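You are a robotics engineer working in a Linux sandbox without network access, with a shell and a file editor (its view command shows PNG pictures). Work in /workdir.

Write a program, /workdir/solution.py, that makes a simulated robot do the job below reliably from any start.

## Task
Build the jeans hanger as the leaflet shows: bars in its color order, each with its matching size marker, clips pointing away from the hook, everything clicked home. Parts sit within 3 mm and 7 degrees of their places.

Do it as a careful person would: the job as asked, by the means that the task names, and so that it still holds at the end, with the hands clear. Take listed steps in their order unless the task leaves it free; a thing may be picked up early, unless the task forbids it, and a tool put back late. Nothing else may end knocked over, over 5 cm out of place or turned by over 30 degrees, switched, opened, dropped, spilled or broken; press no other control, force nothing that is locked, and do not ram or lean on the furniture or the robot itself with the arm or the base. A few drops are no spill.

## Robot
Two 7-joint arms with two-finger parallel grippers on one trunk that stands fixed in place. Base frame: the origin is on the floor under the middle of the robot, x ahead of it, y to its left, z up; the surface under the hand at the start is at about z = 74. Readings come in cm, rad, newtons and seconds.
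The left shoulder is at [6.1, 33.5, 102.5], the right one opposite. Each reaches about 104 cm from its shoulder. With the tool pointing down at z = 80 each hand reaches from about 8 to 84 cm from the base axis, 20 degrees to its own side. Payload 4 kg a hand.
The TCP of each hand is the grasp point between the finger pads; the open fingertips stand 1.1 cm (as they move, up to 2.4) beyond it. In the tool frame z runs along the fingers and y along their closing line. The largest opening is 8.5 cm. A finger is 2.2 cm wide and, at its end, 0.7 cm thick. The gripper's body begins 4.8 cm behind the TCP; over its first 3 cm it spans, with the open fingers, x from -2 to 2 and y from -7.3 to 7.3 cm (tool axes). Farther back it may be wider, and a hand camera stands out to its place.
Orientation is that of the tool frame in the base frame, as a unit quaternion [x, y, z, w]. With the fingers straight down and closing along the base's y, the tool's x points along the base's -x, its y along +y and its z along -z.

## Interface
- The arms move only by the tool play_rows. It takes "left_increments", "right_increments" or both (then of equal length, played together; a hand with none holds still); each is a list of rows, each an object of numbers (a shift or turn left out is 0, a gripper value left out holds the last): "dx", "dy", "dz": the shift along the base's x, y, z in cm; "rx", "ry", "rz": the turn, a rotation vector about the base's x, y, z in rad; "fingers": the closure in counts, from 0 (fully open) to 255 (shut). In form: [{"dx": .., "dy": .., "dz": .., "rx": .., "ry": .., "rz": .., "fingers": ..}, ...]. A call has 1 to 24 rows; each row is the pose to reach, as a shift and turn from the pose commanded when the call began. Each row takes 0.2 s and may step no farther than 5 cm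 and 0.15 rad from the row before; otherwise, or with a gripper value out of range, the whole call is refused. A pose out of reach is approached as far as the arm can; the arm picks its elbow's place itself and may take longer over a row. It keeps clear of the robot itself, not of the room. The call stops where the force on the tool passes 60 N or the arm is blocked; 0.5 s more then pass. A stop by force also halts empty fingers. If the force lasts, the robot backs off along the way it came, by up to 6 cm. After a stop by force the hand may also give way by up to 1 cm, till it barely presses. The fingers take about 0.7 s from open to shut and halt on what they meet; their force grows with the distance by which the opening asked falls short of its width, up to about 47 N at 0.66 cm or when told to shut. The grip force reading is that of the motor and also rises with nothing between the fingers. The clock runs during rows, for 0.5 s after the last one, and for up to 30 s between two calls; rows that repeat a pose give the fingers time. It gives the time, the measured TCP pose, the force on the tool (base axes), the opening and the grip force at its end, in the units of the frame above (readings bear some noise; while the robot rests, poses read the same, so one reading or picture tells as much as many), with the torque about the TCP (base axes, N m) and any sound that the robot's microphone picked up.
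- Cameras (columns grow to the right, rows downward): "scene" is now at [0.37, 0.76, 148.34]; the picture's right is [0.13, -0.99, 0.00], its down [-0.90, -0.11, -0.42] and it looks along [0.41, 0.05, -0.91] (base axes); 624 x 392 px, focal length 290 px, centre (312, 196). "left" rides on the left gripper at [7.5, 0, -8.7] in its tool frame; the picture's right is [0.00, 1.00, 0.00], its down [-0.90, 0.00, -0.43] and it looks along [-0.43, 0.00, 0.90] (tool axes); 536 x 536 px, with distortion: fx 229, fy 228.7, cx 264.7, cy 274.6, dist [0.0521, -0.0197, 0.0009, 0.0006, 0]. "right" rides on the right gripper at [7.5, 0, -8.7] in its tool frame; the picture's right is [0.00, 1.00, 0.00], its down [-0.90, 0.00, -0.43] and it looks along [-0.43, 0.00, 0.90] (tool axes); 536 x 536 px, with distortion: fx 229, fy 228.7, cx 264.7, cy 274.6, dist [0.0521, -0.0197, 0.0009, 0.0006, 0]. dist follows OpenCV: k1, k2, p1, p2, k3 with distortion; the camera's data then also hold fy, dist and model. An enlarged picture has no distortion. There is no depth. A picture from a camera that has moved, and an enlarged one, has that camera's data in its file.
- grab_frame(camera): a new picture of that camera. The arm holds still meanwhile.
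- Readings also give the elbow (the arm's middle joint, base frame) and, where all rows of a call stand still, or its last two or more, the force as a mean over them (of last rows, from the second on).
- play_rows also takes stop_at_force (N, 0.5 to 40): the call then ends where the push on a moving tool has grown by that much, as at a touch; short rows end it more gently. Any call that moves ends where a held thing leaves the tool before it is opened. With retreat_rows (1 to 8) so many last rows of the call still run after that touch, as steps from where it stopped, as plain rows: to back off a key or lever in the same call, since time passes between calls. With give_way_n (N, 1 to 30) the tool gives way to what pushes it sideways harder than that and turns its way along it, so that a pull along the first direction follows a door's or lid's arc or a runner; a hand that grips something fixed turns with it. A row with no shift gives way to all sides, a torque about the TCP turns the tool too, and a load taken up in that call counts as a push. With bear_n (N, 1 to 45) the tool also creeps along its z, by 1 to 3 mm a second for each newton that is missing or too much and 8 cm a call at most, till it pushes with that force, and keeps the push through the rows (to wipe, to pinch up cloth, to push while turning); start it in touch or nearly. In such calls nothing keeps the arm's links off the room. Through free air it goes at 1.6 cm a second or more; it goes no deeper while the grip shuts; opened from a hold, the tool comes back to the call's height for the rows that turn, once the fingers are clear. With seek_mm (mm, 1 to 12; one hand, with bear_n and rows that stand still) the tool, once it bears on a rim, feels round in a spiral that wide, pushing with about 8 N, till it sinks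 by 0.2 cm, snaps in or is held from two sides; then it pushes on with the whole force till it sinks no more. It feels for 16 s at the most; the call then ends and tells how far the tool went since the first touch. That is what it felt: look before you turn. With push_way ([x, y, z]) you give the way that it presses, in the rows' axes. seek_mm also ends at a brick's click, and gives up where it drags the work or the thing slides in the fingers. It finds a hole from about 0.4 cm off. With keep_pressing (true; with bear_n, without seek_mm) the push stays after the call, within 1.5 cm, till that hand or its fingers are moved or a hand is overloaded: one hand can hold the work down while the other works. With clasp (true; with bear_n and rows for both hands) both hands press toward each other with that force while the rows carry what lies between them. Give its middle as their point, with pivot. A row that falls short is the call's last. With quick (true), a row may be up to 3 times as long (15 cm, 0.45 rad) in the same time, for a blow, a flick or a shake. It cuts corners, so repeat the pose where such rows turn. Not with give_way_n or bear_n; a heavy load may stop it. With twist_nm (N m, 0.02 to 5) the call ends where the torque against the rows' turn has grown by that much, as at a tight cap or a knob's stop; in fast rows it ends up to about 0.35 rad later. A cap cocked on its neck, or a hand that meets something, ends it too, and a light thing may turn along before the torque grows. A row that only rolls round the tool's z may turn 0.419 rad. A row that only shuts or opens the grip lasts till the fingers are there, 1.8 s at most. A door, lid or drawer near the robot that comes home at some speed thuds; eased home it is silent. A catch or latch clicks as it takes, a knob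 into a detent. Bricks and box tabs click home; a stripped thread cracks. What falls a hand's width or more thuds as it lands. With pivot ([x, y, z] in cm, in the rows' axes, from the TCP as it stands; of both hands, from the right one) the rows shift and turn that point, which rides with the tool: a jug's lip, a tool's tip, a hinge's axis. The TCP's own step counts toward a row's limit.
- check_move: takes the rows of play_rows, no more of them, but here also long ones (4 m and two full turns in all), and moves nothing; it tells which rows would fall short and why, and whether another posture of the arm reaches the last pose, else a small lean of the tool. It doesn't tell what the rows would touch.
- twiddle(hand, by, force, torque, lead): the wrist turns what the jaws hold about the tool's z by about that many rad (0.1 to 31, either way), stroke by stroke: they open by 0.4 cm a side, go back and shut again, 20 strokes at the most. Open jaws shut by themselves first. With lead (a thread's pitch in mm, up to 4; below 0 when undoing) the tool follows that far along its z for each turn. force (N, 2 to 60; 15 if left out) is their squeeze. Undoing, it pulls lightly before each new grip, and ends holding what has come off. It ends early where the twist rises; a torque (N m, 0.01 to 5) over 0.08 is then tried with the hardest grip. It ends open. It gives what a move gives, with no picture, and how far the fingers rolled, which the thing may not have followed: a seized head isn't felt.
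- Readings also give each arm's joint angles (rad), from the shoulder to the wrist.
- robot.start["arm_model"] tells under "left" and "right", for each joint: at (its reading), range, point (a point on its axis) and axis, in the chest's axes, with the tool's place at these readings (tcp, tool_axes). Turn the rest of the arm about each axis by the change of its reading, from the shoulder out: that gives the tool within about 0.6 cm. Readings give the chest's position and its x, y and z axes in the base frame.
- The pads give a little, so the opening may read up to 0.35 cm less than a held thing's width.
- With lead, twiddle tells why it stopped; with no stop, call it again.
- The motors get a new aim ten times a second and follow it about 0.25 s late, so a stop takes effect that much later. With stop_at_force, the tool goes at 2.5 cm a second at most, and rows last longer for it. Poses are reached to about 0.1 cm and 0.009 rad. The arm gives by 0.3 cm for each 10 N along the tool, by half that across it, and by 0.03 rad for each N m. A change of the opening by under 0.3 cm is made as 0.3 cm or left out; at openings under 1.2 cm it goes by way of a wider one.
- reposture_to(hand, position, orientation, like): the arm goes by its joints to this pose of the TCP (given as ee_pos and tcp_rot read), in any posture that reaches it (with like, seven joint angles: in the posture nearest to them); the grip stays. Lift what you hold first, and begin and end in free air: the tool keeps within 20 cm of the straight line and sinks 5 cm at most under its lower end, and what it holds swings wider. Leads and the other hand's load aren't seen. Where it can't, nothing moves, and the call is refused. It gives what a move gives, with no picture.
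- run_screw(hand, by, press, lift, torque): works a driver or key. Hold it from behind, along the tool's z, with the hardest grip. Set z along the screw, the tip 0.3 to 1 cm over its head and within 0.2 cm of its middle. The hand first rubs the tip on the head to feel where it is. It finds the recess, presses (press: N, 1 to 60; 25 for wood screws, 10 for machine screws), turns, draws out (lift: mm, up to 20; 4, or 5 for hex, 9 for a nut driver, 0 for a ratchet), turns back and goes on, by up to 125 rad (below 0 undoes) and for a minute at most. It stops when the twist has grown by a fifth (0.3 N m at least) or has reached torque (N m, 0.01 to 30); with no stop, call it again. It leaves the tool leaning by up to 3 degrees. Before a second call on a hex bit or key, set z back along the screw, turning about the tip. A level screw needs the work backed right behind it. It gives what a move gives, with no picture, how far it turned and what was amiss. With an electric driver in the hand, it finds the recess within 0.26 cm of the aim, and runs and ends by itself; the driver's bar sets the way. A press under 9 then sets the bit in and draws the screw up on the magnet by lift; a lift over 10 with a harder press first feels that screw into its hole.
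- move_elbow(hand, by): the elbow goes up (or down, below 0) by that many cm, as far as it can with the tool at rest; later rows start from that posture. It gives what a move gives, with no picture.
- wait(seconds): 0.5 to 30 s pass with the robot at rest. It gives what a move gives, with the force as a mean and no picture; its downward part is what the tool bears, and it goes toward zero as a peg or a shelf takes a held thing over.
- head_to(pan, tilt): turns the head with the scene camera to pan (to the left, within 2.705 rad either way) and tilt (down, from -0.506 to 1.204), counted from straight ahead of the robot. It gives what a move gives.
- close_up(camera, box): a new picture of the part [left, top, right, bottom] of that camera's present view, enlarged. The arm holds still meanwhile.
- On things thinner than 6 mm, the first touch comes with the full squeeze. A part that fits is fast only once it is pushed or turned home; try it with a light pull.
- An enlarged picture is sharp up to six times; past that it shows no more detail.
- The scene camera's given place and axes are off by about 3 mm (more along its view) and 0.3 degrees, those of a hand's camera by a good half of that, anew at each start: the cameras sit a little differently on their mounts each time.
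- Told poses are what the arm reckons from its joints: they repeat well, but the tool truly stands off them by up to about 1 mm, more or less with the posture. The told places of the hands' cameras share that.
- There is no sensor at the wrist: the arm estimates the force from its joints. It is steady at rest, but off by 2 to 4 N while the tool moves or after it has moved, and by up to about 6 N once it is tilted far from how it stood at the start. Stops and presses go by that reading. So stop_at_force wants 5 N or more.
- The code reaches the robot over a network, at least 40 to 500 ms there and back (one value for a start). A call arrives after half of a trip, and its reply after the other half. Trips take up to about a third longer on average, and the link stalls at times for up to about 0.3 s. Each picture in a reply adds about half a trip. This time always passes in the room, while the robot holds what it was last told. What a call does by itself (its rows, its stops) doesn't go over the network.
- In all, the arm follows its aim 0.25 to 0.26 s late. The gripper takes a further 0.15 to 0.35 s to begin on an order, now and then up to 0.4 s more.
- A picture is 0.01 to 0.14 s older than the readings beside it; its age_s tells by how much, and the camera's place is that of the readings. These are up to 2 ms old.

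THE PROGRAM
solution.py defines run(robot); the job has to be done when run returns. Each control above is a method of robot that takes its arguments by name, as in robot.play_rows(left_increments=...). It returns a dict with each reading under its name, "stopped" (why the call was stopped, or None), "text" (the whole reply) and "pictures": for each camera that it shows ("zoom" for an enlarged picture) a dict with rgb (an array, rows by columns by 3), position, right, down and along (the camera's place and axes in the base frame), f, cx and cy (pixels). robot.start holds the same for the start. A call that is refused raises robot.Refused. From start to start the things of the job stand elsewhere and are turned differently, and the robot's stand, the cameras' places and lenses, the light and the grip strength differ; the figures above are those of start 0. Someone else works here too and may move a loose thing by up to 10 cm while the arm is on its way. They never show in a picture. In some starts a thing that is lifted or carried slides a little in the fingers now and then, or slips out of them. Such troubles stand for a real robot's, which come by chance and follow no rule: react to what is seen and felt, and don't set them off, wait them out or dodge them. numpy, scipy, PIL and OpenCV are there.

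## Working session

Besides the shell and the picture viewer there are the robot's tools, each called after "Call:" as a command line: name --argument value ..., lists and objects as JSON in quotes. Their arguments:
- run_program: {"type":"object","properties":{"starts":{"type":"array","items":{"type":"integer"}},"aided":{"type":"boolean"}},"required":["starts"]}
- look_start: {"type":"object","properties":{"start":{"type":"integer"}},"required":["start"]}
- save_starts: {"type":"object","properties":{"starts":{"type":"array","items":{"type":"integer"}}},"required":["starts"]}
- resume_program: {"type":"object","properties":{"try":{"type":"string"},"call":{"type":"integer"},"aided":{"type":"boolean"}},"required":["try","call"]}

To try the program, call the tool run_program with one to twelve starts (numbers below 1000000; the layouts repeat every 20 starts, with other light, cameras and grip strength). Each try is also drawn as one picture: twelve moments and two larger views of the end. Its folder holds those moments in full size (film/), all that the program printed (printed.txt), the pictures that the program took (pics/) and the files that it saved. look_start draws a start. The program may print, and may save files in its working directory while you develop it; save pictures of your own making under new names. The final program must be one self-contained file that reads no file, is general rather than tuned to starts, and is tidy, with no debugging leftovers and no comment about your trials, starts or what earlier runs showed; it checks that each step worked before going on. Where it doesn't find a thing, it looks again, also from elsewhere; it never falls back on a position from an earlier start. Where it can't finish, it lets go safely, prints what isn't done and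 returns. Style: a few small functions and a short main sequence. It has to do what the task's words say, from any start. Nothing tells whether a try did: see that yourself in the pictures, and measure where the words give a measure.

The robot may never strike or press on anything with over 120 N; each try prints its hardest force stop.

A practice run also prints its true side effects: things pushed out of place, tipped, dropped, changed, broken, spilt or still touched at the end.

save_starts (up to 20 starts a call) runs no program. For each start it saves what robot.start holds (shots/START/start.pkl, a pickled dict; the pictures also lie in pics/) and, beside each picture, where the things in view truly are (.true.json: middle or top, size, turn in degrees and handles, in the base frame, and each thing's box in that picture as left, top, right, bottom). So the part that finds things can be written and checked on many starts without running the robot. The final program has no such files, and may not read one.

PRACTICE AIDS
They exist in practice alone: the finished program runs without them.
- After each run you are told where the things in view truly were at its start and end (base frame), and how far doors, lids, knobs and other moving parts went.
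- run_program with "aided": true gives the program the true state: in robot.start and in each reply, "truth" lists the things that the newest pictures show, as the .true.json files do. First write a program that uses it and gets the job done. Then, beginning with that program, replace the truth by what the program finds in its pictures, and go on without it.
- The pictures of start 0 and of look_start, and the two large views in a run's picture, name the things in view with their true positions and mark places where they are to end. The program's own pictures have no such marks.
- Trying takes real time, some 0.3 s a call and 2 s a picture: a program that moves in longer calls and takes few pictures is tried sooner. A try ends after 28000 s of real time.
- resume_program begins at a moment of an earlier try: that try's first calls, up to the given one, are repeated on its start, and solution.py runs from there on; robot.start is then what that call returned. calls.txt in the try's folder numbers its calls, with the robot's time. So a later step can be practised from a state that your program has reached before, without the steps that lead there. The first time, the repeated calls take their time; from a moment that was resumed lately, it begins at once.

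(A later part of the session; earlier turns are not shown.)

```bash
cd /workdir; cat dev/explib2.py dev/explib3.py dev/e6.py; cat runs/009_start0/printed.txt | head -120
```

```text
np.set_printoptions(precision=3,suppress=True,linewidth=170)
DOWN=np.diag([-1.,1,-1])
def Rz(a): return Rotation.from_rotvec([0,0,a]).as_matrix()
def Rx(a): return Rotation.from_rotvec([a,0,0]).as_matrix()
def Ry(a): return Rotation.from_rotvec([0,a,0]).as_matrix()
CAM=pose([7.5,0,-8.7],np.column_stack([[0,1,0],unit(np.array([-0.903,0,-0.43])),unit(np.array([-0.43,0,0.903]))]))
class B:
    def __init__(s,robot):
        s.robot=robot; s.r=robot.start; s.aim={h:s.pose(h) for h in ('left','right')}
    def pose(s,h):
        return pose(s.r[h+'_ee_pos'],Rotation.from_quat(s.r[h+'_tcp_rot']).as_matrix())
    def extra(s): return [l for l in s.r['text'].split('\n') if not l.startswith(('left','right','ch','head','clock'))]
    def play(s,h,poses,fingers=None,**kw):
        a=s.aim[h]; rows=[]
        for T in poses:
            row=dict(zip(('dx','dy','dz','rx','ry','rz'),map(float,np.r_[T[:3,3]-a[:3,3],turn_between(a,T)])))
            if fingers is not None: row['fingers']=fingers
            rows.append(row)
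        s.r=s.robot.play_rows(**{h+'_increments':rows},**kw)
        s.aim[h]=s.pose(h) if (s.r['stopped'] or 'bear_n' in kw or np.linalg.norm(s.pose(h)[:3,3]-poses[-1][:3,3])>1.5) else poses[-1]
        return s.r
    def goto(s,h,T,step=4.0,fingers=None,quiet=False,**kw):
        a=s.aim[h]; d=T[:3,3]-a[:3,3]; w=turn_between(a,T)
        n=max(1,int(np.ceil(max(np.linalg.norm(d)/step,np.linalg.norm(w)/0.14))))
        P=[nudged(a,d*(i+1)/n,w*(i+1)/n) for i in range(n)]
        for i in range(0,n,24):
            s.play(h,P[i:i+24],fingers,**kw)
            if s.r['stopped']: break
        if not quiet: s.show(h,T)
        return s.r
    def show(s,h,T=None,tag=''):
        P=s.pose(h); T=s.aim[h] if T is None else T
        print(tag,s.r['clock'],h,P[:3,3],'err',P[:3,3]-T[:3,3],turn_between(T,P),'F',s.r[h+'_force'],'M',s.r[h+'_wrist_torque'],'gap',s.r[h+'_finger_gap'],s.r[h+'_grasp_force'],s.extra())
    def grip(s,h,c):
        s.play(h,[s.aim[h]],c); s.show(h,tag='grip')
    def zoom(s,h,P,half):
        v=apply(inverse(s.pose(h)@CAM),P); u=264.7+229*v[0]/v[2]; w=274.6+229*v[1]/v[2]; k=half*229/v[2]
        box=[int(np.clip(x,0,536)) for x in (u-k,w-k,u+k,w+k)]
        r=s.robot.close_up(camera=h,box=box); s.truth=r.get('truth')
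        return r['pictures']['zoom']
    def view(s,h,P,R,dist):
        return s.goto(h,pose(np.array(P)-R@(CAM[:3,3]+CAM[:3,2]*dist),R))
def tip(g): return np.sqrt(5.75**2-(g/2-0.57)**2)-3.32
def counts(g): return float(np.interp(g,[0,1.11,2.51,4.51,5.83,8.53],[255,220,180,120,80,0]))
def fit(shape,place,views,reaches=(0.4,0.25,0.15,0.1,0.07),sig=(1,1,1,0.3,0.3,0.3),others=()):
    p0=place; S=np.array(sig,float)**-2
    for reach in reaches:
        H=np.diag(S); g=-S*np.r_[place[:3,3]-p0[:3,3],turn_between(p0,place)]; n=0; good=0
        for v in views:
            pts,sl,off,w,keep=edge_terms(v,shape,place,reach,others)
            if not len(keep): continue
            J=np.hstack([sl,np.cross(pts-place[:3,3],sl)]); w=w/20
            H=H+J.T@(J*w[:,None]); g=g+J.T@(w*off); n+=len(w); good+=np.sum((np.abs(off)<0.04*v.scale(pts.mean(0)))&(w>0.005))
        x=np.linalg.solve(H,g); place=nudged(place,x[:3],x[3:])
    return place,good/max(n,1)
def finger_blocks(g):
    t=tip(g); y=g/2
    return np.array(mirrored([box(-1.15,1.15,y-0.03,y+0.75,t-3.8,t+0.03),prism([(y,t-0.5),(y+1.4,t-0.5),(y+1.9,t-3.8),(y,t-3.8)],-0.8,0.8,0),prism([(y-0.1,t-3.7),(y+3.3,t-3.7),(7.3,-8),(0.5,-8)],-2,2,0)])+[box(-2,2,-4,4,-9,-4.7)])
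def draw(view,items,name):
    im=(255*(view.rgb[:,:,::-1]/255.)**0.7).astype(np.uint8).copy()
    for shape,place in items:
        keep,pts,_,_,rim=seen_edges(view,shape,place,())
        for p,r in zip(view.pixels(pts),rim): cv2.circle(im,tuple(np.int32(np.round(p*8))),6,(0,255,0) if r else (0,0,255),-1,cv2.LINE_AA,3)
    cv2.imwrite(name+'.png',im)
def eul(T): return np.r_[T[:3,3],np.degrees(Rotation.from_matrix(T[:3,:3]).as_euler('xyz'))]
MOUNT={'left':pose([-0.016,-0.175,0.422]),'right':pose([0,0.17,0])}
class C(B):
    n=0
    def look(s,h,P,half):
        v=View(s.zoom(h,P,half),MOUNT[h]); v.screens=apply(s.pose(h),finger_blocks(s.r[h+'_finger_gap'])); return v
    def save(s,v,items,tag):
        s.n+=1; draw(v,items,f'o{s.n:02d}_{tag}')
    def settle(s,h,goal,tol=0.04):
        rng=np.random.default_rng(1)
        for k in range(8):
            P=s.pose(h); e=goal[:3,3]-P[:3,3]; w=turn_between(P,goal)
            if np.linalg.norm(e[:2])<tol and np.linalg.norm(w)<0.004: break
            s.play(h,[nudged(s.aim[h],e*0.7,w*0.7)])
        print('settled',k,e,w)
    def steps(s,h,n,dz,limit=40):
        for i in range(n):
            s.play(h,[nudged(s.aim[h],[0,0,-dz])]); s.show(h,tag='  step')
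            if s.r['stopped'] or abs(s.r[h+'_force'][2])>limit: break
    def tr(s,name): return [(t['centre'],t['yaw'],t['tilt']) for t in s.r.get('truth',[]) if name in t['name']]
def seek(b,h,n,mm):
    b.r=b.robot.play_rows(**{h+'_increments':[{}]},bear_n=n,seek_mm=mm); b.aim[h]=b.pose(h); b.show(h,tag='seek')
def touch(b,h,d,f=6):
    a=b.aim[h]; n=int(np.ceil(d/0.2)); b.play(h,[nudged(a,[0,0,-d*(i+1)/n]) for i in range(n)],stop_at_force=f); b.show(h,tag='touch')
def release(b,h,g,up=6):
    b.aim[h]=b.pose(h); b.grip(h,counts(g)); b.goto(h,nudged(b.aim[h],[0,0,up]))
def run(robot):
    b=C(robot); h='left'
    b.goto('right',pose([35,-40,105],DOWN))
    Rf=Rz(-np.pi/2); frame=pose([45.06,4.39,74.62],Rf); hook=pose([34.54,22.0,74.62],Rf)
    G=pose([0,0,2.2-0.75+tip(2.2)],Rz(np.pi)@DOWN)
    b.goto(h,nudged(hook@G,[0,0,8]),fingers=counts(4)); b.goto(h,hook@G); b.grip(h,255); b.goto(h,nudged(hook@G,[0,0,4]))
    seat=frame@pose([-15.25,0,0.5]); b.goto(h,nudged(seat@G,[0,0,3.0])); b.goto(h,nudged(seat@G,[0.2,0.1,1.5]))
    touch(b,h,1.6); seek(b,h,40,3); print(b.tr('hook'),b.tr('frame')); release(b,h,4)
    for k,(y,off) in enumerate([(39.55,[0,0.2,0]),(48.55,[0.2,0,0])]):
        bar=pose([45.05,y,74.62],Rf); G=pose([0,0,0.2+tip(1.2)],Rz(-np.pi/2)@DOWN)
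        b.goto(h,nudged(bar@G,[0,0,8]),fingers=counts(3.2)); b.goto(h,bar@G); b.grip(h,255); b.goto(h,nudged(bar@G,[0,0,5]))
        seat=frame@pose([POCKETS[k],0,0.8]); b.goto(h,nudged(seat@G,[0,0,4.2])); b.goto(h,nudged(seat@G,[0,0,1.8]))
        r=robot.close_up(camera=h,box=[0,0,536,536]); v=View(r['pictures']['zoom'],MOUNT[h]); v.screens=apply(b.pose(h),finger_blocks(1.2))
        held,q=fit(BAR,b.pose(h)@inverse(G),[v]); frame,q2=fit(FRAME,frame,[v],sig=(.3,.3,.05,.002,.002,.01),others=[apply(held,BAR.blocks)])
        print('held',eul(held),q,'G',eul(inverse(held)@b.pose(h)),'frame',eul(frame),q2)
        G2=inverse(held)@b.pose(h); seat=frame@pose([POCKETS[k],0,0.8])
        b.goto(h,nudged(seat@G2,np.add(off,[0,0,1.1]))); touch(b,h,1.3); seek(b,h,40,3); print(b.tr('bar'),b.tr('frame')); release(b,h,3)
    b.goto(h,pose([38,42,95],DOWN)); h='right'
    jobs=[(CLIP,[38.74,-19.51],-83.8,0,-CLIP_SEAT,[0,0,0]),(CLIP,[45.09,-19.5],-98,1,-CLIP_SEAT,[0,0.17,0]),(CLIP,[38.64,-28.7],-98,0,CLIP_SEAT,[0.2,0,0]),(MARKER,[30.33,-17.28],-37.2,0,0,[0,0,0])]
    for shape,xy,yaw,k,y,off in jobs:
        part=pose([*xy,74.62],Rz(np.radians(yaw))); w=5.8 if shape is CLIP else 2.3
        G=pose([1.7 if shape is CLIP else 0,0,0.35+tip(w)],Rz(-np.pi/2)@DOWN)
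        b.goto(h,nudged(part@G,[0,0,8]),fingers=counts(w+1.4)); b.goto(h,nudged(part@G,[0,0,3.5]))
        v=b.look(h,apply(part,[G[0,3],0,1.2]),4); part,q=fit(shape,part,[v]); print('part',eul(part),q)
        part=pose(part[:3,3],Rz(np.radians(eul(part)[5])))
        b.goto(h,part@G); b.grip(h,255); b.goto(h,nudged(part@G,[0,0,6]))
        bar=frame@pose([POCKETS[k],0,0.8]); seat=bar@pose([0,y,-0.4]); b.goto(h,nudged(seat@G,[0,0,5.5])); b.goto(h,nudged(seat@G,[0,0,3.2]))
        v=b.look(h,apply(seat,[G[0,3],0,3]),4.2)
        held,q=fit(shape,b.pose(h)@inverse(G),[v]); br,q2=fit(BAR,bar,[v],sig=(.3,.3,.1,.002,.002,.003),others=[apply(held,shape.blocks)])
        print('held',eul(held),q,'G',eul(inverse(held)@b.pose(h)),'bar',eul(br),q2); b.save(v,[(shape,held),(BAR,br)],'held')
        G2=inverse(held)@b.pose(h); seat=br@pose([0,y,-0.4])
        b.goto(h,nudged(seat@G2,np.add(off,[0,0,2.1]))); print('seat z',(seat@G2)[2,3]); touch(b,h,2.3); seek(b,h,40,3)
        release(b,h,w+0.7,4); v=b.look(h,apply(seat,[G[0,3],0,1]),4.2); held,q=fit(shape,seat,[v],others=[apply(br,BAR.blocks)]); print('in frame',eul(inverse(frame)@held),q); b.save(v,[(shape,held)],'done')
        print(b.tr('clip'),b.tr('marker'),b.tr('frame')); b.goto(h,nudged(b.aim[h],[0,0,4]))
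 1.8 right [ 34.94 -40.01 105.01] err [-0.06 -0.01  0.01] [ 0.    -0.004  0.002] F [0.9, -0.7, 1.4] M [0.14, 0.01, 0.06] gap 8.53 0.0 []
 5.0 left [34.45 22.03 86.47] err [-0.09   0.03  -0.006] [0.003 0.    0.003] F [2.4, -0.4, 0.2] M [0.01, 0.4, -0.09] gap 4.05 0.1 []
 6.1 left [34.47 21.99 78.46] err [-0.07  -0.01  -0.016] [ 0.004  0.004 -0.   ] F [1.3, -0.4, 1.8] M [0.04, 0.22, -0.04] gap 4.05 0.1 []
grip 7.7 left [34.48 21.98 78.5 ] err [-0.06  -0.02   0.024] [ 0.003  0.    -0.   ] F [1.4, -0.4, 1.3] M [0.05, 0.21, -0.05] gap 2.19 46.6 []
 8.7 left [34.53 22.01 82.53] err [-0.01   0.01   0.054] [ 0.001  0.001 -0.   ] F [1.0, -0.9, -0.9] M [0.01, 0.16, -0.09] gap 2.19 46.8 []
 10.0 left [45.09 19.62 81.88] err [ 0.03  -0.02  -0.096] [ 0.003  0.003 -0.   ] F [-0.5, 0.4, 0.6] M [-0.27, 0.12, -0.08] gap 2.19 47.0 []
 11.0 left [45.24 19.75 80.43] err [-0.02   0.01  -0.046] [ 0.004  0.001 -0.   ] F [0.1, -1.7, 1.6] M [0.24, 0.01, 0.01] gap 2.19 46.7 []
touch 12.8 left [45.28 19.71 80.09] err [0. 0. 0.] [0. 0. 0.] F [-0.2, -0.6, 0.8] M [-0.04, 0.1, -0.08] gap 2.19 47.3 ["stopped in row 5 (left hand): the force on the tool changed by as much as was asked; the commanded pose now lies on the row's line, as far along as the tool got"]
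seek 17.5 left [45.05 19.68 79.12] err [0. 0. 0.] [0. 0. 0.] F [0.3, -0.1, 2.1] M [-0.1, 0.13, -0.06] gap 2.19 46.8 ['the left tool went since the first touch: [-0.22, -0.03, -0.96]', 'stopped in row 1 (left hand): it sank and bears again, or is held from two sides; the commanded pose is now the measured one']
[([44.9, 23.8, 76.3], -90.0, 0)] [([45.0, 4.5, 75.4], -90.0, 0)]
grip 18.9 left [45.18 19.69 79.  ] err [ 0.13  0.01 -0.12] [0. 0. 0.] F [-0.4, -0.9, 1.5] M [0.1, -0.05, -0.05] gap 3.97 0.0 []
 20.1 left [45.13 19.73 85.11] err [ 0.08  0.05 -0.01] [ 0.    -0.003 -0.   ] F [1.2, -0.2, -0.8] M [-0.05, 0.22, 0.01] gap 3.97 0.1 []
 23.3 left [45.13 39.53 85.2 ] err [ 0.08 -0.02 -0.05] [ 0.    -0.002 -0.   ] F [-0.2, -1.0, 0.2] M [0.16, 0.02, 0.01] gap 3.16 0.0 []
 24.5 left [45.17 39.56 77.17] err [ 0.12  0.01 -0.08] [ 0.004  0.    -0.   ] F [0.9, 0.6, 0.7] M [-0.15, 0.17, -0.14] gap 3.16 0.0 []
grip 25.8 left [45.06 39.52 77.16] err [ 0.01 -0.03 -0.09] [ 0.004  0.    -0.   ] F [0.5, 0.0, 1.0] M [-0.09, 0.07, -0.05] gap 1.32 46.5 []
 27.0 left [45.1  39.52 82.21] err [ 0.05 -0.03 -0.04] [ 0.004  0.    -0.   ] F [0.2, 0.7, -1.6] M [-0.12, 0.15, -0.22] gap 1.19 47.0 []
 29.4 left [45.15 11.54 82.11] err [ 0.09  0.   -0.14] [-0.002 -0.002 -0.   ] F [0.8, 0.2, -0.2] M [-0.04, 0.25, -0.16] gap 1.19 46.2 []
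 30.3 left [45.11 11.53 79.74] err [ 0.05 -0.01 -0.11] [-0.002 -0.002  0.002] F [0.2, -0.1, 2.1] M [-0.14, 0.12, -0.12] gap 1.19 46.6 []
held [ 45.121  11.565  77.254   0.245  -1.613 -89.982] 0.6835443037974683 G [   0.105   -0.       2.484 -178.501    0.128   90.093] frame [ 44.992   4.531  74.651   0.003   0.022 -89.798] 0.7913385826771654
 31.7 left [45.03 11.76 78.97] err [ 0.063 -0.015 -0.068] [ 0.003 -0.    -0.003] F [0.6, -1.2, 1.7] M [0.2, 0.03, -0.11] gap 1.19 46.8 []
touch 33.2 left [45.08 11.76 78.76] err [0. 0. 0.] [0. 0. 0.] F [1.1, 0.2, 1.6] M [-0.05, 0.2, -0.02] gap 1.19 46.7 ["stopped in row 3 (left hand): the force on the tool changed by as much as was asked; the commanded pose now lies on the row's line, as far along as the tool got"]
seek 36.9 left [45.07 11.83 77.97] err [0. 0. 0.] [0. 0. 0.] F [-0.8, 0.2, 1.1] M [0.08, 0.06, 0.02] gap 1.19 46.3 ['the left tool went since the first touch: [-0.07, 0.08, -0.78]', 'heard: snap', 'stopped in row 1 (left hand): it sank and bears again, or is held from two sides; the commanded pose is now the measured one']
[([45.0, 11.9, 76.1], -89.0, 0), ([45.1, 48.5, 75.3], -90.0, 0), ([45.1, 35.0, 75.3], -90.0, 0), ([45.1, 44.0, 75.3], -90.0, 0)] [([45.1, 4.7, 75.4], -90.0, 0)]
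grip 38.5 left [45.11 11.83 77.89] err [ 0.04  0.   -0.08] [0. 0. 0.] F [0.8, -0.5, -1.0] M [0.07, 0.16, 0.03] gap 3.08 0.1 []
 39.6 left [45.12 11.87 83.9 ] err [ 0.05  0.04 -0.07] [0. 0. 0.] F [-0.1, -0.7, -3.7] M [0.11, 0.07, -0.13] gap 3.08 0.0 []
 42.4 left [45.04 48.61 85.17] err [-0.01  0.06 -0.08] [ 0.002  0.004 -0.002] F [0.2, 0.4, -2.3] M [-0.02, 0.01, -0.09] gap 3.13 0.0 []
 43.6 left [45.14 48.56 78.7 ] err [0.09 0.01 1.45] [ 0.006 -0.002  0.002] F [-5.3, -2.8, 34.2] M [-0.11, 0.56, -0.09] gap 3.48 9.8 []
grip 45.7 left [45.17 48.6  79.13] err [0. 0. 0.] [0. 0. 0.] F [-7.5, -3.0, 41.0] M [-0.27, 0.52, -0.07] gap 1.19 46.2 []
 46.7 left [44.97 48.54 80.28] err [-0.08 -0.01 -1.97] [0.002 0.004 0.002] F [-0.2, 1.0, -2.1] M [-0.26, 0.02, -0.16] gap 1.19 46.7 []
 49.9 left [45.    4.15 82.32] err [ 0.007 -0.03   0.039] [-0.004  0.004 -0.008] F [0.4, -0.3, -2.2] M [0.01, 0.21, 0.02] gap 1.19 47.3 []
 50.8 left [44.99  4.09 79.98] err [-0.003 -0.09   0.099] [-0.006  0.004 -0.008] F [0.3, 0.7, -1.4] M [-0.06, 0.14, -0.04] gap 1.19 47.1 []
held [ 44.99    4.098  77.506  -0.053  -2.364 -90.296] 0.71875 G [   0.11    -0.003    2.471 -177.981    0.172   90.076] frame [ 45.109   4.579  74.655   0.003   0.027 -89.934] 0.09034907597535935
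 52.2 left [45.31  4.   79.26] err [ 0.004 -0.118  0.234] [-0.03   0.017 -0.012] F [-0.8, 0.2, 2.2] M [-0.93, 0.49, -0.21] gap 1.19 46.3 []
touch 54.0 left [45.31  4.05 78.68] err [0. 0. 0.] [0. 0. 0.] F [0.3, 0.4, -1.8] M [-0.19, 0.2, -0.12] gap 1.19 45.4 ["stopped in row 5 (left hand): the force on the tool changed by as much as was asked; the commanded pose now lies on the row's line, as far along as the tool got"]
seek 71.4 left [45.13  3.59 78.53] err [0. 0. 0.] [0. 0. 0.] F [3.1, 0.7, 4.1] M [-0.2, 0.07, -0.03] gap 1.19 45.0 ['the left tool went since the first touch: [-0.15, -0.43, -0.01]']
[([45.1, 3.6, 76.8], -91.0, 4), ([45.1, 48.5, 75.3], -90.0, 0), ([45.1, 35.0, 75.3], -90.0, 0), ([45.1, 44.0, 75.3], -90.0, 0)] [([44.9, -3.6, 76.4], -92.0, 4)]
grip 73.4 left [45.1   3.62 78.47] err [-0.03  0.03 -0.06] [ 0.002 -0.     0.002] F [2.3, -0.4, -1.5] M [0.05, 0.37, 0.08] gap 3.05 0.1 []
 74.6 left [44.92  3.66 84.04] err [-0.21  0.07 -0.49] [ 0.012 -0.     0.02 ] F [0.5, 0.7, -0.4] M [-0.22, 0.12, -0.19] gap 3.05 0.0 []
 80.5 left [37.83 42.08 94.62] err [-0.17  0.08 -0.38] [-0.008 -0.006  0.018] F [-0.2, -1.9, -2.4] M [0.23, 0.02, -0.16] gap 3.08 0.0 []
 85.7 right [ 38.89 -21.24  84.88] err [-0.034 -0.04  -0.027] [ 0.002  0.004 -0.002] F [1.1, -1.2, 3.1] M [0.2, 0.03, 0.08] gap 7.24 0.0 []
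 86.8 right [ 38.86 -21.22  80.43] err [-0.064 -0.02   0.023] [0.004 0.004 0.002] F [-0.3, -0.2, 2.4] M [0.0, -0.09, 0.12] gap 7.24 0.2 []
part [ 38.505 -19.751  74.975  -7.426   2.454 -83.192] 0.5594855305466238
 88.2 right [ 38.6  -21.47  77.24] err [-0.107 -0.031 -0.021] [ 0.004  0.004 -0.001] F [0.4, -0.6, 2.0] M [0.01, 0.03, 0.09] gap 7.21 0.0 []
grip 90.3 right [ 38.62 -21.45  77.3 ] err [-0.087 -0.011  0.039] [ 0.004  0.002 -0.001] F [0.4, -0.8, 1.9] M [0.09, 0.05, 0.06] gap 5.81 46.6 []
 91.4 right [ 38.61 -21.5   83.33] err [-0.097 -0.061  0.069] [ 0.002  0.002 -0.001] F [1.8, 1.4, 0.4] M [-0.17, 0.18, 0.02] gap 5.81 46.3 []
 94.6 right [36.61  9.95 82.89] err [-0.042 -0.068  0.046] [-0.     0.002  0.001] F [1.1, -0.2, 0.1] M [-0.01, -0.01, 0.15] gap 5.81 46.2 []
 95.5 right [36.7   9.96 80.58] err [ 0.048 -0.058  0.036] [-0.     0.002  0.001] F [-0.2, -0.5, 2.3] M [0.09, 0.0, 0.13] gap 5.81 47.1 []
held [ 36.79   11.523  78.      0.713   0.32  -90.203] 0.9825783972125436 G [  1.549  -0.052   2.589 179.684   0.829  90.317] bar [ 44.582  11.819  75.53   -0.017   0.025 -89.935] 0.05747126436781609
 97.7 right [36.04 10.24 79.88] err [-0.042 -0.019  0.059] [ 0.005  0.003 -0.001] F [1.5, 0.1, 1.5] M [0.06, 0.08, 0.03] gap 5.81 46.2 []
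seat z 77.72136940477407
touch 100.9 right [36.03 10.23 77.53] err [-0.052 -0.029  0.009] [0.003 0.003 0.001] F [0.4, -0.5, 2.0] M [0.13, -0.08, 0.05] gap 5.81 46.5 []
seek 118.2 right [36.31  9.95 77.31] err [0. 0. 0.] [0. 0. 0.] F [0.1, 3.2, 6.7] M [-0.05, -0.09, 0.12] gap 5.81 46.8 ['the right tool went since the first touch: [0.27, -0.3, -0.01]']
grip 120.0 right [36.32  9.93 77.31] err [ 0.01 -0.02  0.  ] [0. 0. 0.] F [0.1, 1.8, 1.4] M [-0.26, 0.02, 0.14] gap 6.48 0.0 []
 121.2 right [36.21  9.68 80.93] err [-0.1  -0.27 -0.38] [-0.002  0.008  0.002] F [0.9, -0.2, 1.1] M [0.14, 0.14, 0.08] gap 6.48 0.1 []
in frame [-7.037 -8.795  0.459 -0.053  3.368 -1.558] 0.4229390681003584
[([36.5, 9.9, 75.8], -90.0, 0), ([44.7, -21.4, 75.8], -98.0, 0), ([53.0, -18.0, 75.6], -13.0, 90), ([63.7, -24.9, 75.3], 38.0, 95), ([38.4, -30.4, 75.8], -98.0, 0), ([47.6, -29.7, 75.6], 92.0, 90), ([51.1, -37.6, 75.0], 153.0, 90), ([59.9, -31.7, 75.6], 3.0, 90)] [([30.3, -17.4, 75.7], -38.0, 0), ([34.4, -37.6, 75.0], -18.0, 90)] [([37.7, 49.1, 92.8], 91.0, 4)]
 122.5 right [36.18  9.62 84.9 ] err [-0.13 -0.33 -0.41] [-0.002  0.008  0.002] F [1.4, -0.1, 0.8] M [-0.04, 0.17, 0.08] gap 6.48 0.1 []
 125.8 right [ 44.81 -21.37  84.54] err [-0.043 -0.187 -0.367] [-0.009  0.011 -0.   ] F [1.6, 0.0, 2.8] M [-0.14, 0.15, 0.15] gap 7.21 0.1 []
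 127.8 right [ 44.79 -21.48  79.99] err [-0.063 -0.297 -0.417] [-0.007  0.011 -0.   ] F [0.8, -0.7, 1.7] M [0.06, -0.05, 0.05] gap 7.21 0.1 []
part [ 44.82  -19.661  75.084  -8.443   4.067 -98.04 ] 0.4919614147909968
 129.1 right [ 44.47 -21.65  76.89] err [-0.112 -0.306 -0.481] [-0.007  0.013  0.   ] F [0.0, 0.0, 1.9] M [0.08, -0.18, 0.1] gap 7.21 0.1 []
grip 131.0 right [ 44.47 -21.66  76.98] err [-0.112 -0.316 -0.391] [-0.009  0.011  0.   ] F [-0.5, -0.2, 1.4] M [0.04, -0.2, 0.0] gap 5.81 46.8 []
 132.3 right [ 44.55 -21.71  82.98] err [-0.032 -0.366 -0.391] [-0.009  0.011  0.   ] F [1.6, -0.1, -0.4] M [0.01, 0.19, 0.05] gap 5.81 46.1 []
 134.5 right [36.6   2.23 82.41] err [-0.061 -0.288 -0.43 ] [-0.004  0.008 -0.003] F [-0.2, -0.8, 1.0] M [0.08, -0.07, 0.12] gap 5.81 46.6 []
 135.4 right [36.53  2.21 80.15] err [-0.131 -0.308 -0.39 ] [-0.     0.008 -0.003] F [-0.1, -0.5, 2.4] M [0.04, 0.05, 0.05] gap 5.81 46.7 []
held [ 36.625   3.796  77.887   0.731   0.85  -89.96 ] 0.9512195121951219 G [  1.552  -0.067   2.288 179.147   1.187  89.838] bar [ 44.645   4.036  75.51   -0.014   0.027 -89.926] 0.06432748538011696
 136.8 right [36.03  2.34 79.09] err [-0.101 -0.302 -0.409] [-0.006  0.001 -0.001] F [1.7, -0.6, 2.9] M [0.09, 0.15, 0.15] gap 5.81 46.4 []
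seat z 77.39910489103013
touch 140.0 right [36.03  2.28 77.04] err [-0.101 -0.362 -0.159] [-0.004  0.011  0.001] F [-1.5, -1.9, 7.5] M [0.28, -0.06, 0.05] gap 5.81 46.5 []
seek 156.9 right [36.29  2.2  77.01] err [0. 0. 0.] [0. 0. 0.] F [-0.8, 4.0, 5.4] M [-0.09, -0.11, 0.09] gap 5.81 46.6 ['the right tool went since the first touch: [0.25, -0.07, -0.03]']
grip 158.7 right [36.3   2.17 77.  ] err [ 0.01 -0.03 -0.01] [0. 0. 0.] F [0.5, 0.9, 0.3] M [-0.22, 0.03, 0.08] gap 6.48 0.0 []
 159.8 right [36.28  1.97 80.67] err [-0.01 -0.23 -0.34] [-0.01  -0.002 -0.018] F [1.5, -0.9, 0.6] M [0.02, 0.16, 0.0] gap 6.48 0.0 []
in frame [ 0.778 -8.854  0.15  -3.    -0.004 -2.469] 0.45652173913043476
[([36.5, 9.9, 75.8], -90.0, 0), ([36.5, 2.1, 75.8], -89.0, 0), ([53.0, -18.0, 75.6], -13.0, 90), ([63.7, -24.9, 75.3], 38.0, 95), ([38.4, -30.4, 75.8], -98.0, 0), ([47.6, -29.7, 75.6], 92.0, 90), ([51.1, -37.6, 75.0], 153.0, 90), ([59.9, -31.7, 75.6], 3.0, 90)] [([30.3, -17.4, 75.7], -38.0, 0), ([34.4, -37.6, 75.0], -18.0, 90)] [([37.7, 49.1, 92.8], 91.0, 3)]
 162.0 right [36.29  1.91 84.65] err [ 0.   -0.29 -0.36] [-0.01  -0.002 -0.018] F [-0.1, -1.4, 0.5] M [0.24, -0.14, -0.03] gap 6.48 0.0 []
 165.3 right [ 38.43 -30.57  84.51] err [ 0.027 -0.187 -0.397] [-0.011  0.009 -0.015] F [0.2, -0.5, 2.2] M [0.15, -0.05, 0.06] gap 7.21 0.1 []
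 167.2 right [ 38.4  -30.61  80.07] err [-0.003 -0.227 -0.337] [-0.008  0.003 -0.015] F [1.7, 1.2, 1.9] M [-0.09, 0.14, 0.11] gap 7.21 0.0 []
part [ 38.526 -28.718  74.73   -0.554   0.186 -97.741] 0.9424920127795527
 168.6 right [ 38.26 -30.71  76.7 ] err [-0.037 -0.308 -0.316] [-0.008  0.005 -0.019] F [0.0, -0.4, 1.9] M [0.2, -0.09, 0.09] gap 7.21 0.1 []
grip 170.7 right [ 38.27 -30.74  76.76] err [-0.027 -0.338 -0.256] [-0.008  0.005 -0.019] F [-0.2, -0.5, 1.5] M [0.16, -0.14, 0.09] gap 5.81 46.4 []
 172.0 right [ 38.28 -30.71  82.69] err [-0.017 -0.308 -0.326] [-0.008  0.003 -0.019] F [0.1, -0.2, -0.2] M [0.01, -0.1, -0.1] gap 5.81 47.0 []
 175.1 right [53.46  9.86 82.51] err [-0.092 -0.178 -0.335] [-0.004  0.    -0.013] F [0.9, -0.6, 0.8] M [0.12, 0.01, 0.08] gap 5.81 46.7 []
 176.2 right [53.54  9.76 80.24] err [-0.012 -0.278 -0.305] [-0.006  0.006 -0.015] F [2.6, 0.6, 0.5] M [0.02, 0.35, 0.08] gap 5.81 46.3 []
held [ 53.387  11.386  78.411  -9.839   1.775 -89.703] 0.5780141843971631 G [  1.569  -0.178   1.875 178.071  -9.53   88.874] bar [ 45.043  11.802  75.467   0.005   0.027 -89.929] 0.008928571428571428
 178.6 right [53.39 10.01 78.6 ] err [-0.126 -0.233 -0.442] [-0.008  0.004 -0.018] F [0.4, 0.7, 1.9] M [-0.12, 0.0, 0.15] gap 5.81 46.8 []
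seat z 76.94224915449676
touch 181.6 right [53.48 10.01 77.  ] err [0. 0. 0.] [0. 0. 0.] F [0.1, -0.7, 3.2] M [-0.02, -0.08, 0.21] gap 5.81 46.3 ["stopped in row 11 (right hand): the force on the tool changed by as much as was asked; the commanded pose now lies on the row's line, as far along as the tool got"]
seek 197.5 right [53.56  9.16 76.93] err [0. 0. 0.] [0. 0. 0.] F [1.7, 5.5, 8.9] M [0.26, 0.27, -0.01] gap 5.81 46.8 ['the right tool went since the first touch: [0.06, -0.85, -0.07]']
grip 199.3 right [53.56  9.15 76.93] err [ 0.   -0.01  0.  ] [0. 0. 0.] F [1.1, 1.0, 1.3] M [-0.12, 0.2, 0.08] gap 6.48 0.0 []
 200.5 right [53.44  8.49 80.18] err [-0.12 -0.67 -0.75] [-0.019  0.007  0.018] F [-0.8, 0.0, 0.9] M [0.01, -0.21, 0.09] gap 6.48 0.1 []
in frame [ -7.171   7.911   0.079 -11.107   2.796   4.084] 0.336283185840708
[([36.5, 9.9, 75.8], -90.0, 0), ([36.5, 2.1, 75.8], -89.0, 0), ([53.0, -18.0, 75.6], -13.0, 90), ([63.7, -24.9, 75.3], 38.0, 95), ([54.0, 9.0, 75.8], -95.0, 0), ([47.6, -29.7, 75.6], 92.0, 90), ([51.1, -37.6, 75.0], 153.0, 90), ([59.9, -31.7, 75.6], 3.0, 90)] [([30.3, -17.4, 75.7], -38.0, 0), ([34.4, -37.6, 75.0], -18.0, 90)] [([37.7, 49.1, 92.7], 91.0, 3)]
 201.8 right [53.33  8.41 84.08] err [-0.23 -0.75 -0.85] [-0.019  0.007  0.02 ] F [0.7, 1.1, 1.4] M [-0.12, -0.02, 0.07] gap 6.48 0.1 []
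 204.5 right [ 30.18 -17.96  84.55] err [-0.15  -0.68  -0.821] [-0.011 -0.014  0.016] F [1.7, 0.2, 0.7] M [0.09, 0.22, -0.09] gap 3.67 0.1 []
 206.5 right [ 30.22 -17.94  80.16] err [-0.11  -0.66  -0.711] [-0.01  -0.012  0.016] F [0.8, -0.1, 1.1] M [-0.07, 0.06, 0.06] gap 3.67 0.1 []
part [ 30.298 -17.516  74.652  -0.309  -0.147 -37.463] 0.9895833333333334
 207.8 right [ 30.17 -18.21  76.97] err [-0.128 -0.694 -0.433] [-0.005 -0.009  0.021] F [-0.7, -1.2, 11.2] M [0.24, 0.1, 0.07] gap 3.73 1.1 []
grip 209.4 right [ 29.74 -17.87  77.06] err [-0.558 -0.354 -0.343] [ 0.001 -0.002  0.03 ] F [-8.1, 3.8, 16.7] M [0.68, 0.39, 0.25] gap 2.27 46.9 []
 210.6 right [ 30.14 -18.18  82.66] err [-0.158 -0.664 -0.743] [-0.013 -0.011  0.021] F [0.6, -0.7, -0.2] M [0.09, 0.03, -0.04] gap 2.27 46.7 []
 213.2 right [44.98 11.11 82.54] err [-0.12  -0.618 -0.769] [-0.02   0.004  0.021] F [-0.3, -1.5, 1.0] M [0.25, -0.07, 0.1] gap 2.27 47.3 []
 214.3 right [44.88 10.99 80.31] err [-0.22  -0.738 -0.699] [-0.02   0.004  0.023] F [0.4, 0.2, 1.9] M [-0.02, 0.04, 0.13] gap 2.27 47.5 []
held [ 45.718  10.867  77.811  16.823  -0.726 -87.904] 0.67 G [ -0.122  -0.073   2.635 179.365  17.073  89.247] bar [ 45.187  11.698  75.428   0.009   0.028 -89.941] 0.19786096256684493
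 216.3 right [44.96 11.11 79.11] err [-0.154 -0.709 -0.652] [-0.01   0.003  0.026] F [-0.2, -0.4, 0.3] M [0.13, -0.1, 0.0] gap 2.27 46.8 []
seat z 77.66240818534341
touch 219.1 right [44.97 11.15 77.56] err [0. 0. 0.] [0. 0. 0.] F [1.3, -1.4, 3.2] M [0.26, 0.0, 0.0] gap 2.27 46.3 ["stopped in row 10 (right hand): the force on the tool changed by as much as was asked; the commanded pose now lies on the row's line, as far along as the tool got"]
seek 233.7 right [44.1  10.71 77.54] err [0. 0. 0.] [0. 0. 0.] F [3.5, 1.6, 9.1] M [-0.03, -0.2, 0.11] gap 2.27 47.1 ['the right tool went since the first touch: [-0.89, -0.45, -0.03]']
grip 235.5 right [44.07 10.69 77.53] err [-0.03 -0.02 -0.01] [0. 0. 0.] F [1.1, 0.7, 1.0] M [-0.16, 0.02, 0.13] gap 3.0 0.0 []
 236.4 right [43.88 10.44 80.96] err [-0.22 -0.27 -0.58] [-0.008  0.006 -0.001] F [-0.2, -0.9, 0.5] M [0.22, -0.02, -0.04] gap 2.97 0.1 []
in frame [ -7.026   0.459   0.454  -1.13    2.387 -16.041] 0.06698564593301436
[([36.6, 9.9, 75.8], -90.0, 0), ([36.5, 2.1, 75.8], -89.0, 0), ([53.0, -18.0, 75.6], -13.0, 90), ([63.8, -24.9, 75.3], 38.0, 95), ([54.0, 9.0, 75.8], -95.0, 0), ([47.6, -29.7, 75.6], 92.0, 90), ([51.1, -37.6, 75.0], 153.0, 90), ([59.9, -31.7, 75.6], 3.0, 90)] [([44.0, 10.6, 75.7], -87.0, 0), ([34.4, -37.6, 75.0], -18.0, 90)] [([37.7, 49.1, 92.6], 91.0, 3)]
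 237.8 right [43.8  10.49 84.9 ] err [-0.3  -0.22 -0.64] [-0.01   0.006 -0.001] F [1.4, 0.5, 1.3] M [-0.03, 0.07, 0.09] gap 2.97 0.1 []
```

```bash
cd /workdir; cat dev/mont.py dev/meas.py; ls shots/0 shots/0/pics; python3 dev/mont.py /tmp/m1.png shots/{0,3,7,11,14,18}/pics/000_scene.png -c 2 -s 780; ls runs/009_start0 runs/002_start1 runs/002_start1/pics
```

```text
import cv2,numpy as np,sys,glob
def mont(files,out,cols=3,size=None,gamma=1.0,label=True):
    ims=[]
    for f in files:
        im=cv2.imread(f) if isinstance(f,str) else f
        if size: im=cv2.resize(im,(size,int(size*im.shape[0]/im.shape[1])),interpolation=cv2.INTER_AREA)
        if gamma!=1: im=(255*(im/255.)**gamma).astype(np.uint8)
        im=im.copy()
        if label and isinstance(f,str): cv2.putText(im,f.split('/')[-1][:-4],(4,16),0,0.5,(0,255,255),1)
        ims.append(im)
    h=max(i.shape[0] for i in ims); w=max(i.shape[1] for i in ims)
    rows=(len(ims)+cols-1)//cols
    M=np.zeros((rows*h,cols*w,3),np.uint8)
    for k,im in enumerate(ims):
        M[k//cols*h:k//cols*h+im.shape[0],k%cols*w:k%cols*w+im.shape[1]]=im
    cv2.imwrite(out,M)
if __name__=='__main__':
    import argparse
    a=argparse.ArgumentParser(); a.add_argument('out'); a.add_argument('files',nargs='+'); a.add_argument('-c',type=int,default=3); a.add_argument('-s',type=int); a.add_argument('-g',type=float,default=1.0)
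    a=a.parse_args(); mont(a.files,a.out,a.c,a.s,a.g)
import json,numpy as np,cv2
def load(f):
    c=json.load(open(f[:-4]+'.json')); c={k:(np.array(v) if isinstance(v,list) else v) for k,v in c.items()}; c['img']=cv2.imread(f); return c
def ray(c,u,v): return c['along']+c['right']*(u+.5-c['cx'])/c['f']+c['down']*(v+.5-c['cy'])/c['f']
def bp(c,u,v,z):
    d=ray(c,u,v); return c['position']+d*(z-c['position'][2])/d[2]
def ortho(c,z,x0,x1,y0,y1,s):
    ys=np.arange(y1,y0,-1/s); xs=np.arange(x1,x0,-1/s)
    X,Y=np.meshgrid(xs,ys,indexing='ij'); P=np.stack([X,Y,np.full_like(X,z)],-1)-c['position']
    d=P@c['along']; a=P@c['right']/d; b=P@c['down']/d
    if 'dist' in c:
        k=c['dist']; r2=a*a+b*b; g=1+k[0]*r2+k[1]*r2*r2
        a,b=a*g+2*k[2]*a*b+k[3]*(r2+2*a*a), b*g+k[2]*(r2+2*b*b)+2*k[3]*a*b
    u=c['cx']+c['f']*a-.5; v=c['cy']+c.get('fy',c['f'])*b-.5
    return cv2.remap(c['img'],u.astype('f4'),v.astype('f4'),cv2.INTER_CUBIC)
shots/0:
pics
start.pkl

shots/0/pics:
000_left.json
000_left.png
000_left.true.json
000_right.json
000_right.png
000_right.true.json
000_scene.json
000_scene.png
000_scene.true.json
runs/002_start1:
pics

runs/002_start1/pics:
000_left.json
000_left.png
000_right.json
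000_right.png
000_scene.json
000_scene.png

runs/009_start0:
calls.txt
film
film.png
o01_held.png
o02_done.png
o03_held.png
o04_done.png
o05_held.png
o06_done.png
o07_held.png
o08_done.png
pics
printed.txt
solution.py
```

View /tmp/m1.png

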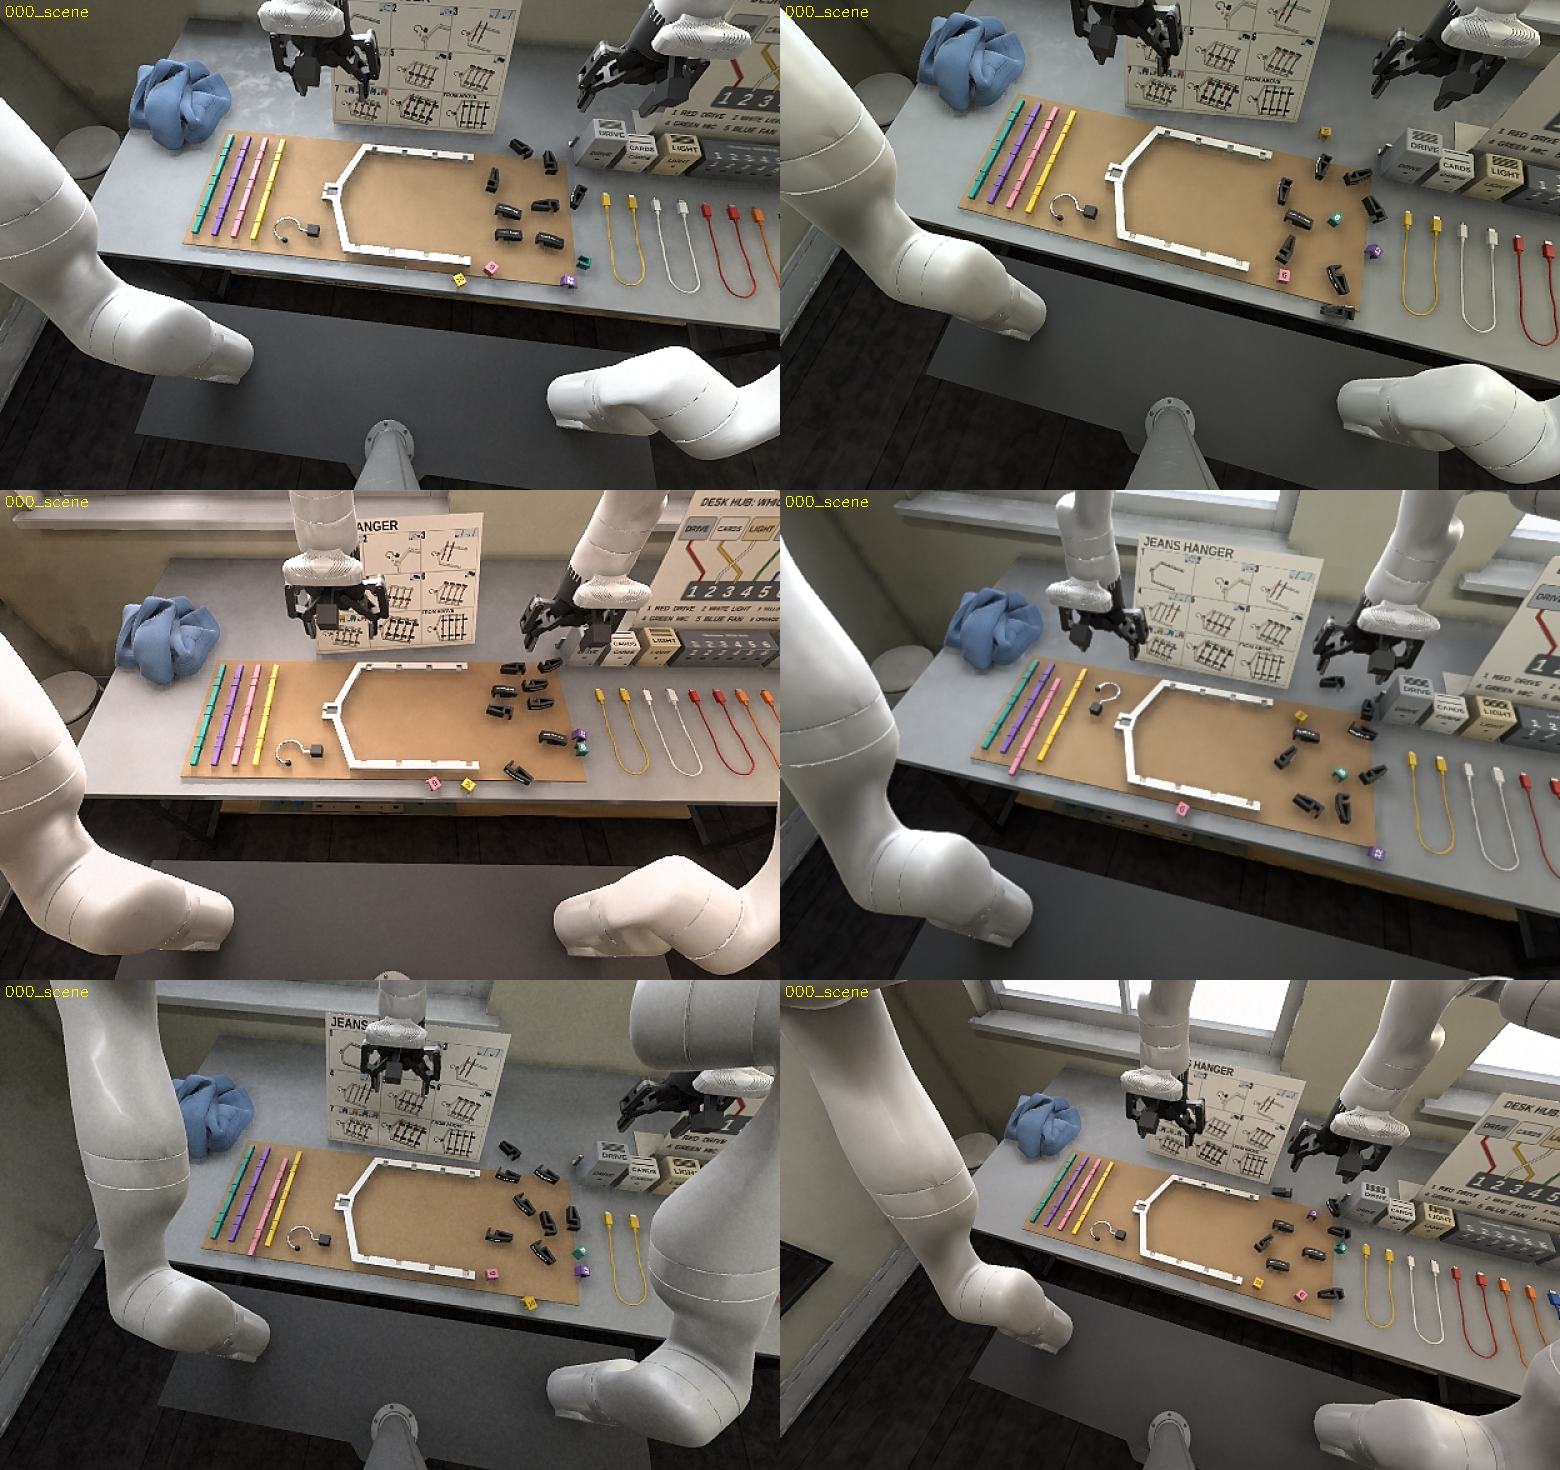

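```bash
cd /workdir; ls runs/009_start0/film runs/009_start0/pics runs/008_start0/pics | grep -v json | tr '\n' ' '; python3 dev/mont.py /tmp/m1.png runs/009_start0/pics/00[2]_zoom.png shots/0/pics/000_left.png runs/009_start0/o01_held.png runs/009_start0/o07_held.png -c 2 -s 640 -g 0.7
```

```text
runs/008_start0/pics: 000_left.png 000_right.png 000_scene.png 005_zoom.png 011_zoom.png 048_zoom.png 056_zoom.png 063_zoom.png 064_zoom.png 065_zoom.png 106_left.png  runs/009_start0/film: 00_0s.png 01_13s.png 02_24s.png 03_37s.png 04_50s.png 05_81s.png 06_98s.png 07_126s.png 08_157s.png 09_175s.png 10_209s.png 11_238s.png  runs/009_start0/pics: 000_left.png 000_right.png 000_scene.png 023_zoom.png 038_zoom.png 050_zoom.png 057_zoom.png 065_zoom.png 070_zoom.png 077_zoom.png 084_zoom.png 089_zoom.png 096_zoom.png 103_zoom.png 107_zoom.png 114_zoom.png 121_zoom.png [ WARN:0@0.015] global loadsave.cpp:275 findDecoder imread_('runs/009_start0/pics/00[2]_zoom.png'): can't open/read file: check file path/integrity
Traceback (most recent call last):
  File "/workdir/dev/mont.py", line 20, in <module>
    a=a.parse_args(); mont(a.files,a.out,a.c,a.s,a.g)
                      ~~~~^^^^^^^^^^^^^^^^^^^^^^^^^^^
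  File "/workdir/dev/mont.py", line 6, in mont
    if size: im=cv2.resize(im,(size,int(size*im.shape[0]/im.shape[1])),interpolation=cv2.INTER_AREA)
                                             ^^^^^^^^
AttributeError: 'NoneType' object has no attribute 'shape'
```

```bash
cd /workdir; python3 dev/mont.py /tmp/m1.png runs/009_start0/pics/023_zoom.png runs/009_start0/pics/050_zoom.png runs/009_start0/o01_held.png runs/009_start0/film/04_50s.png -c 2 -s 640 -g 0.7
```

```text
(no output)
```

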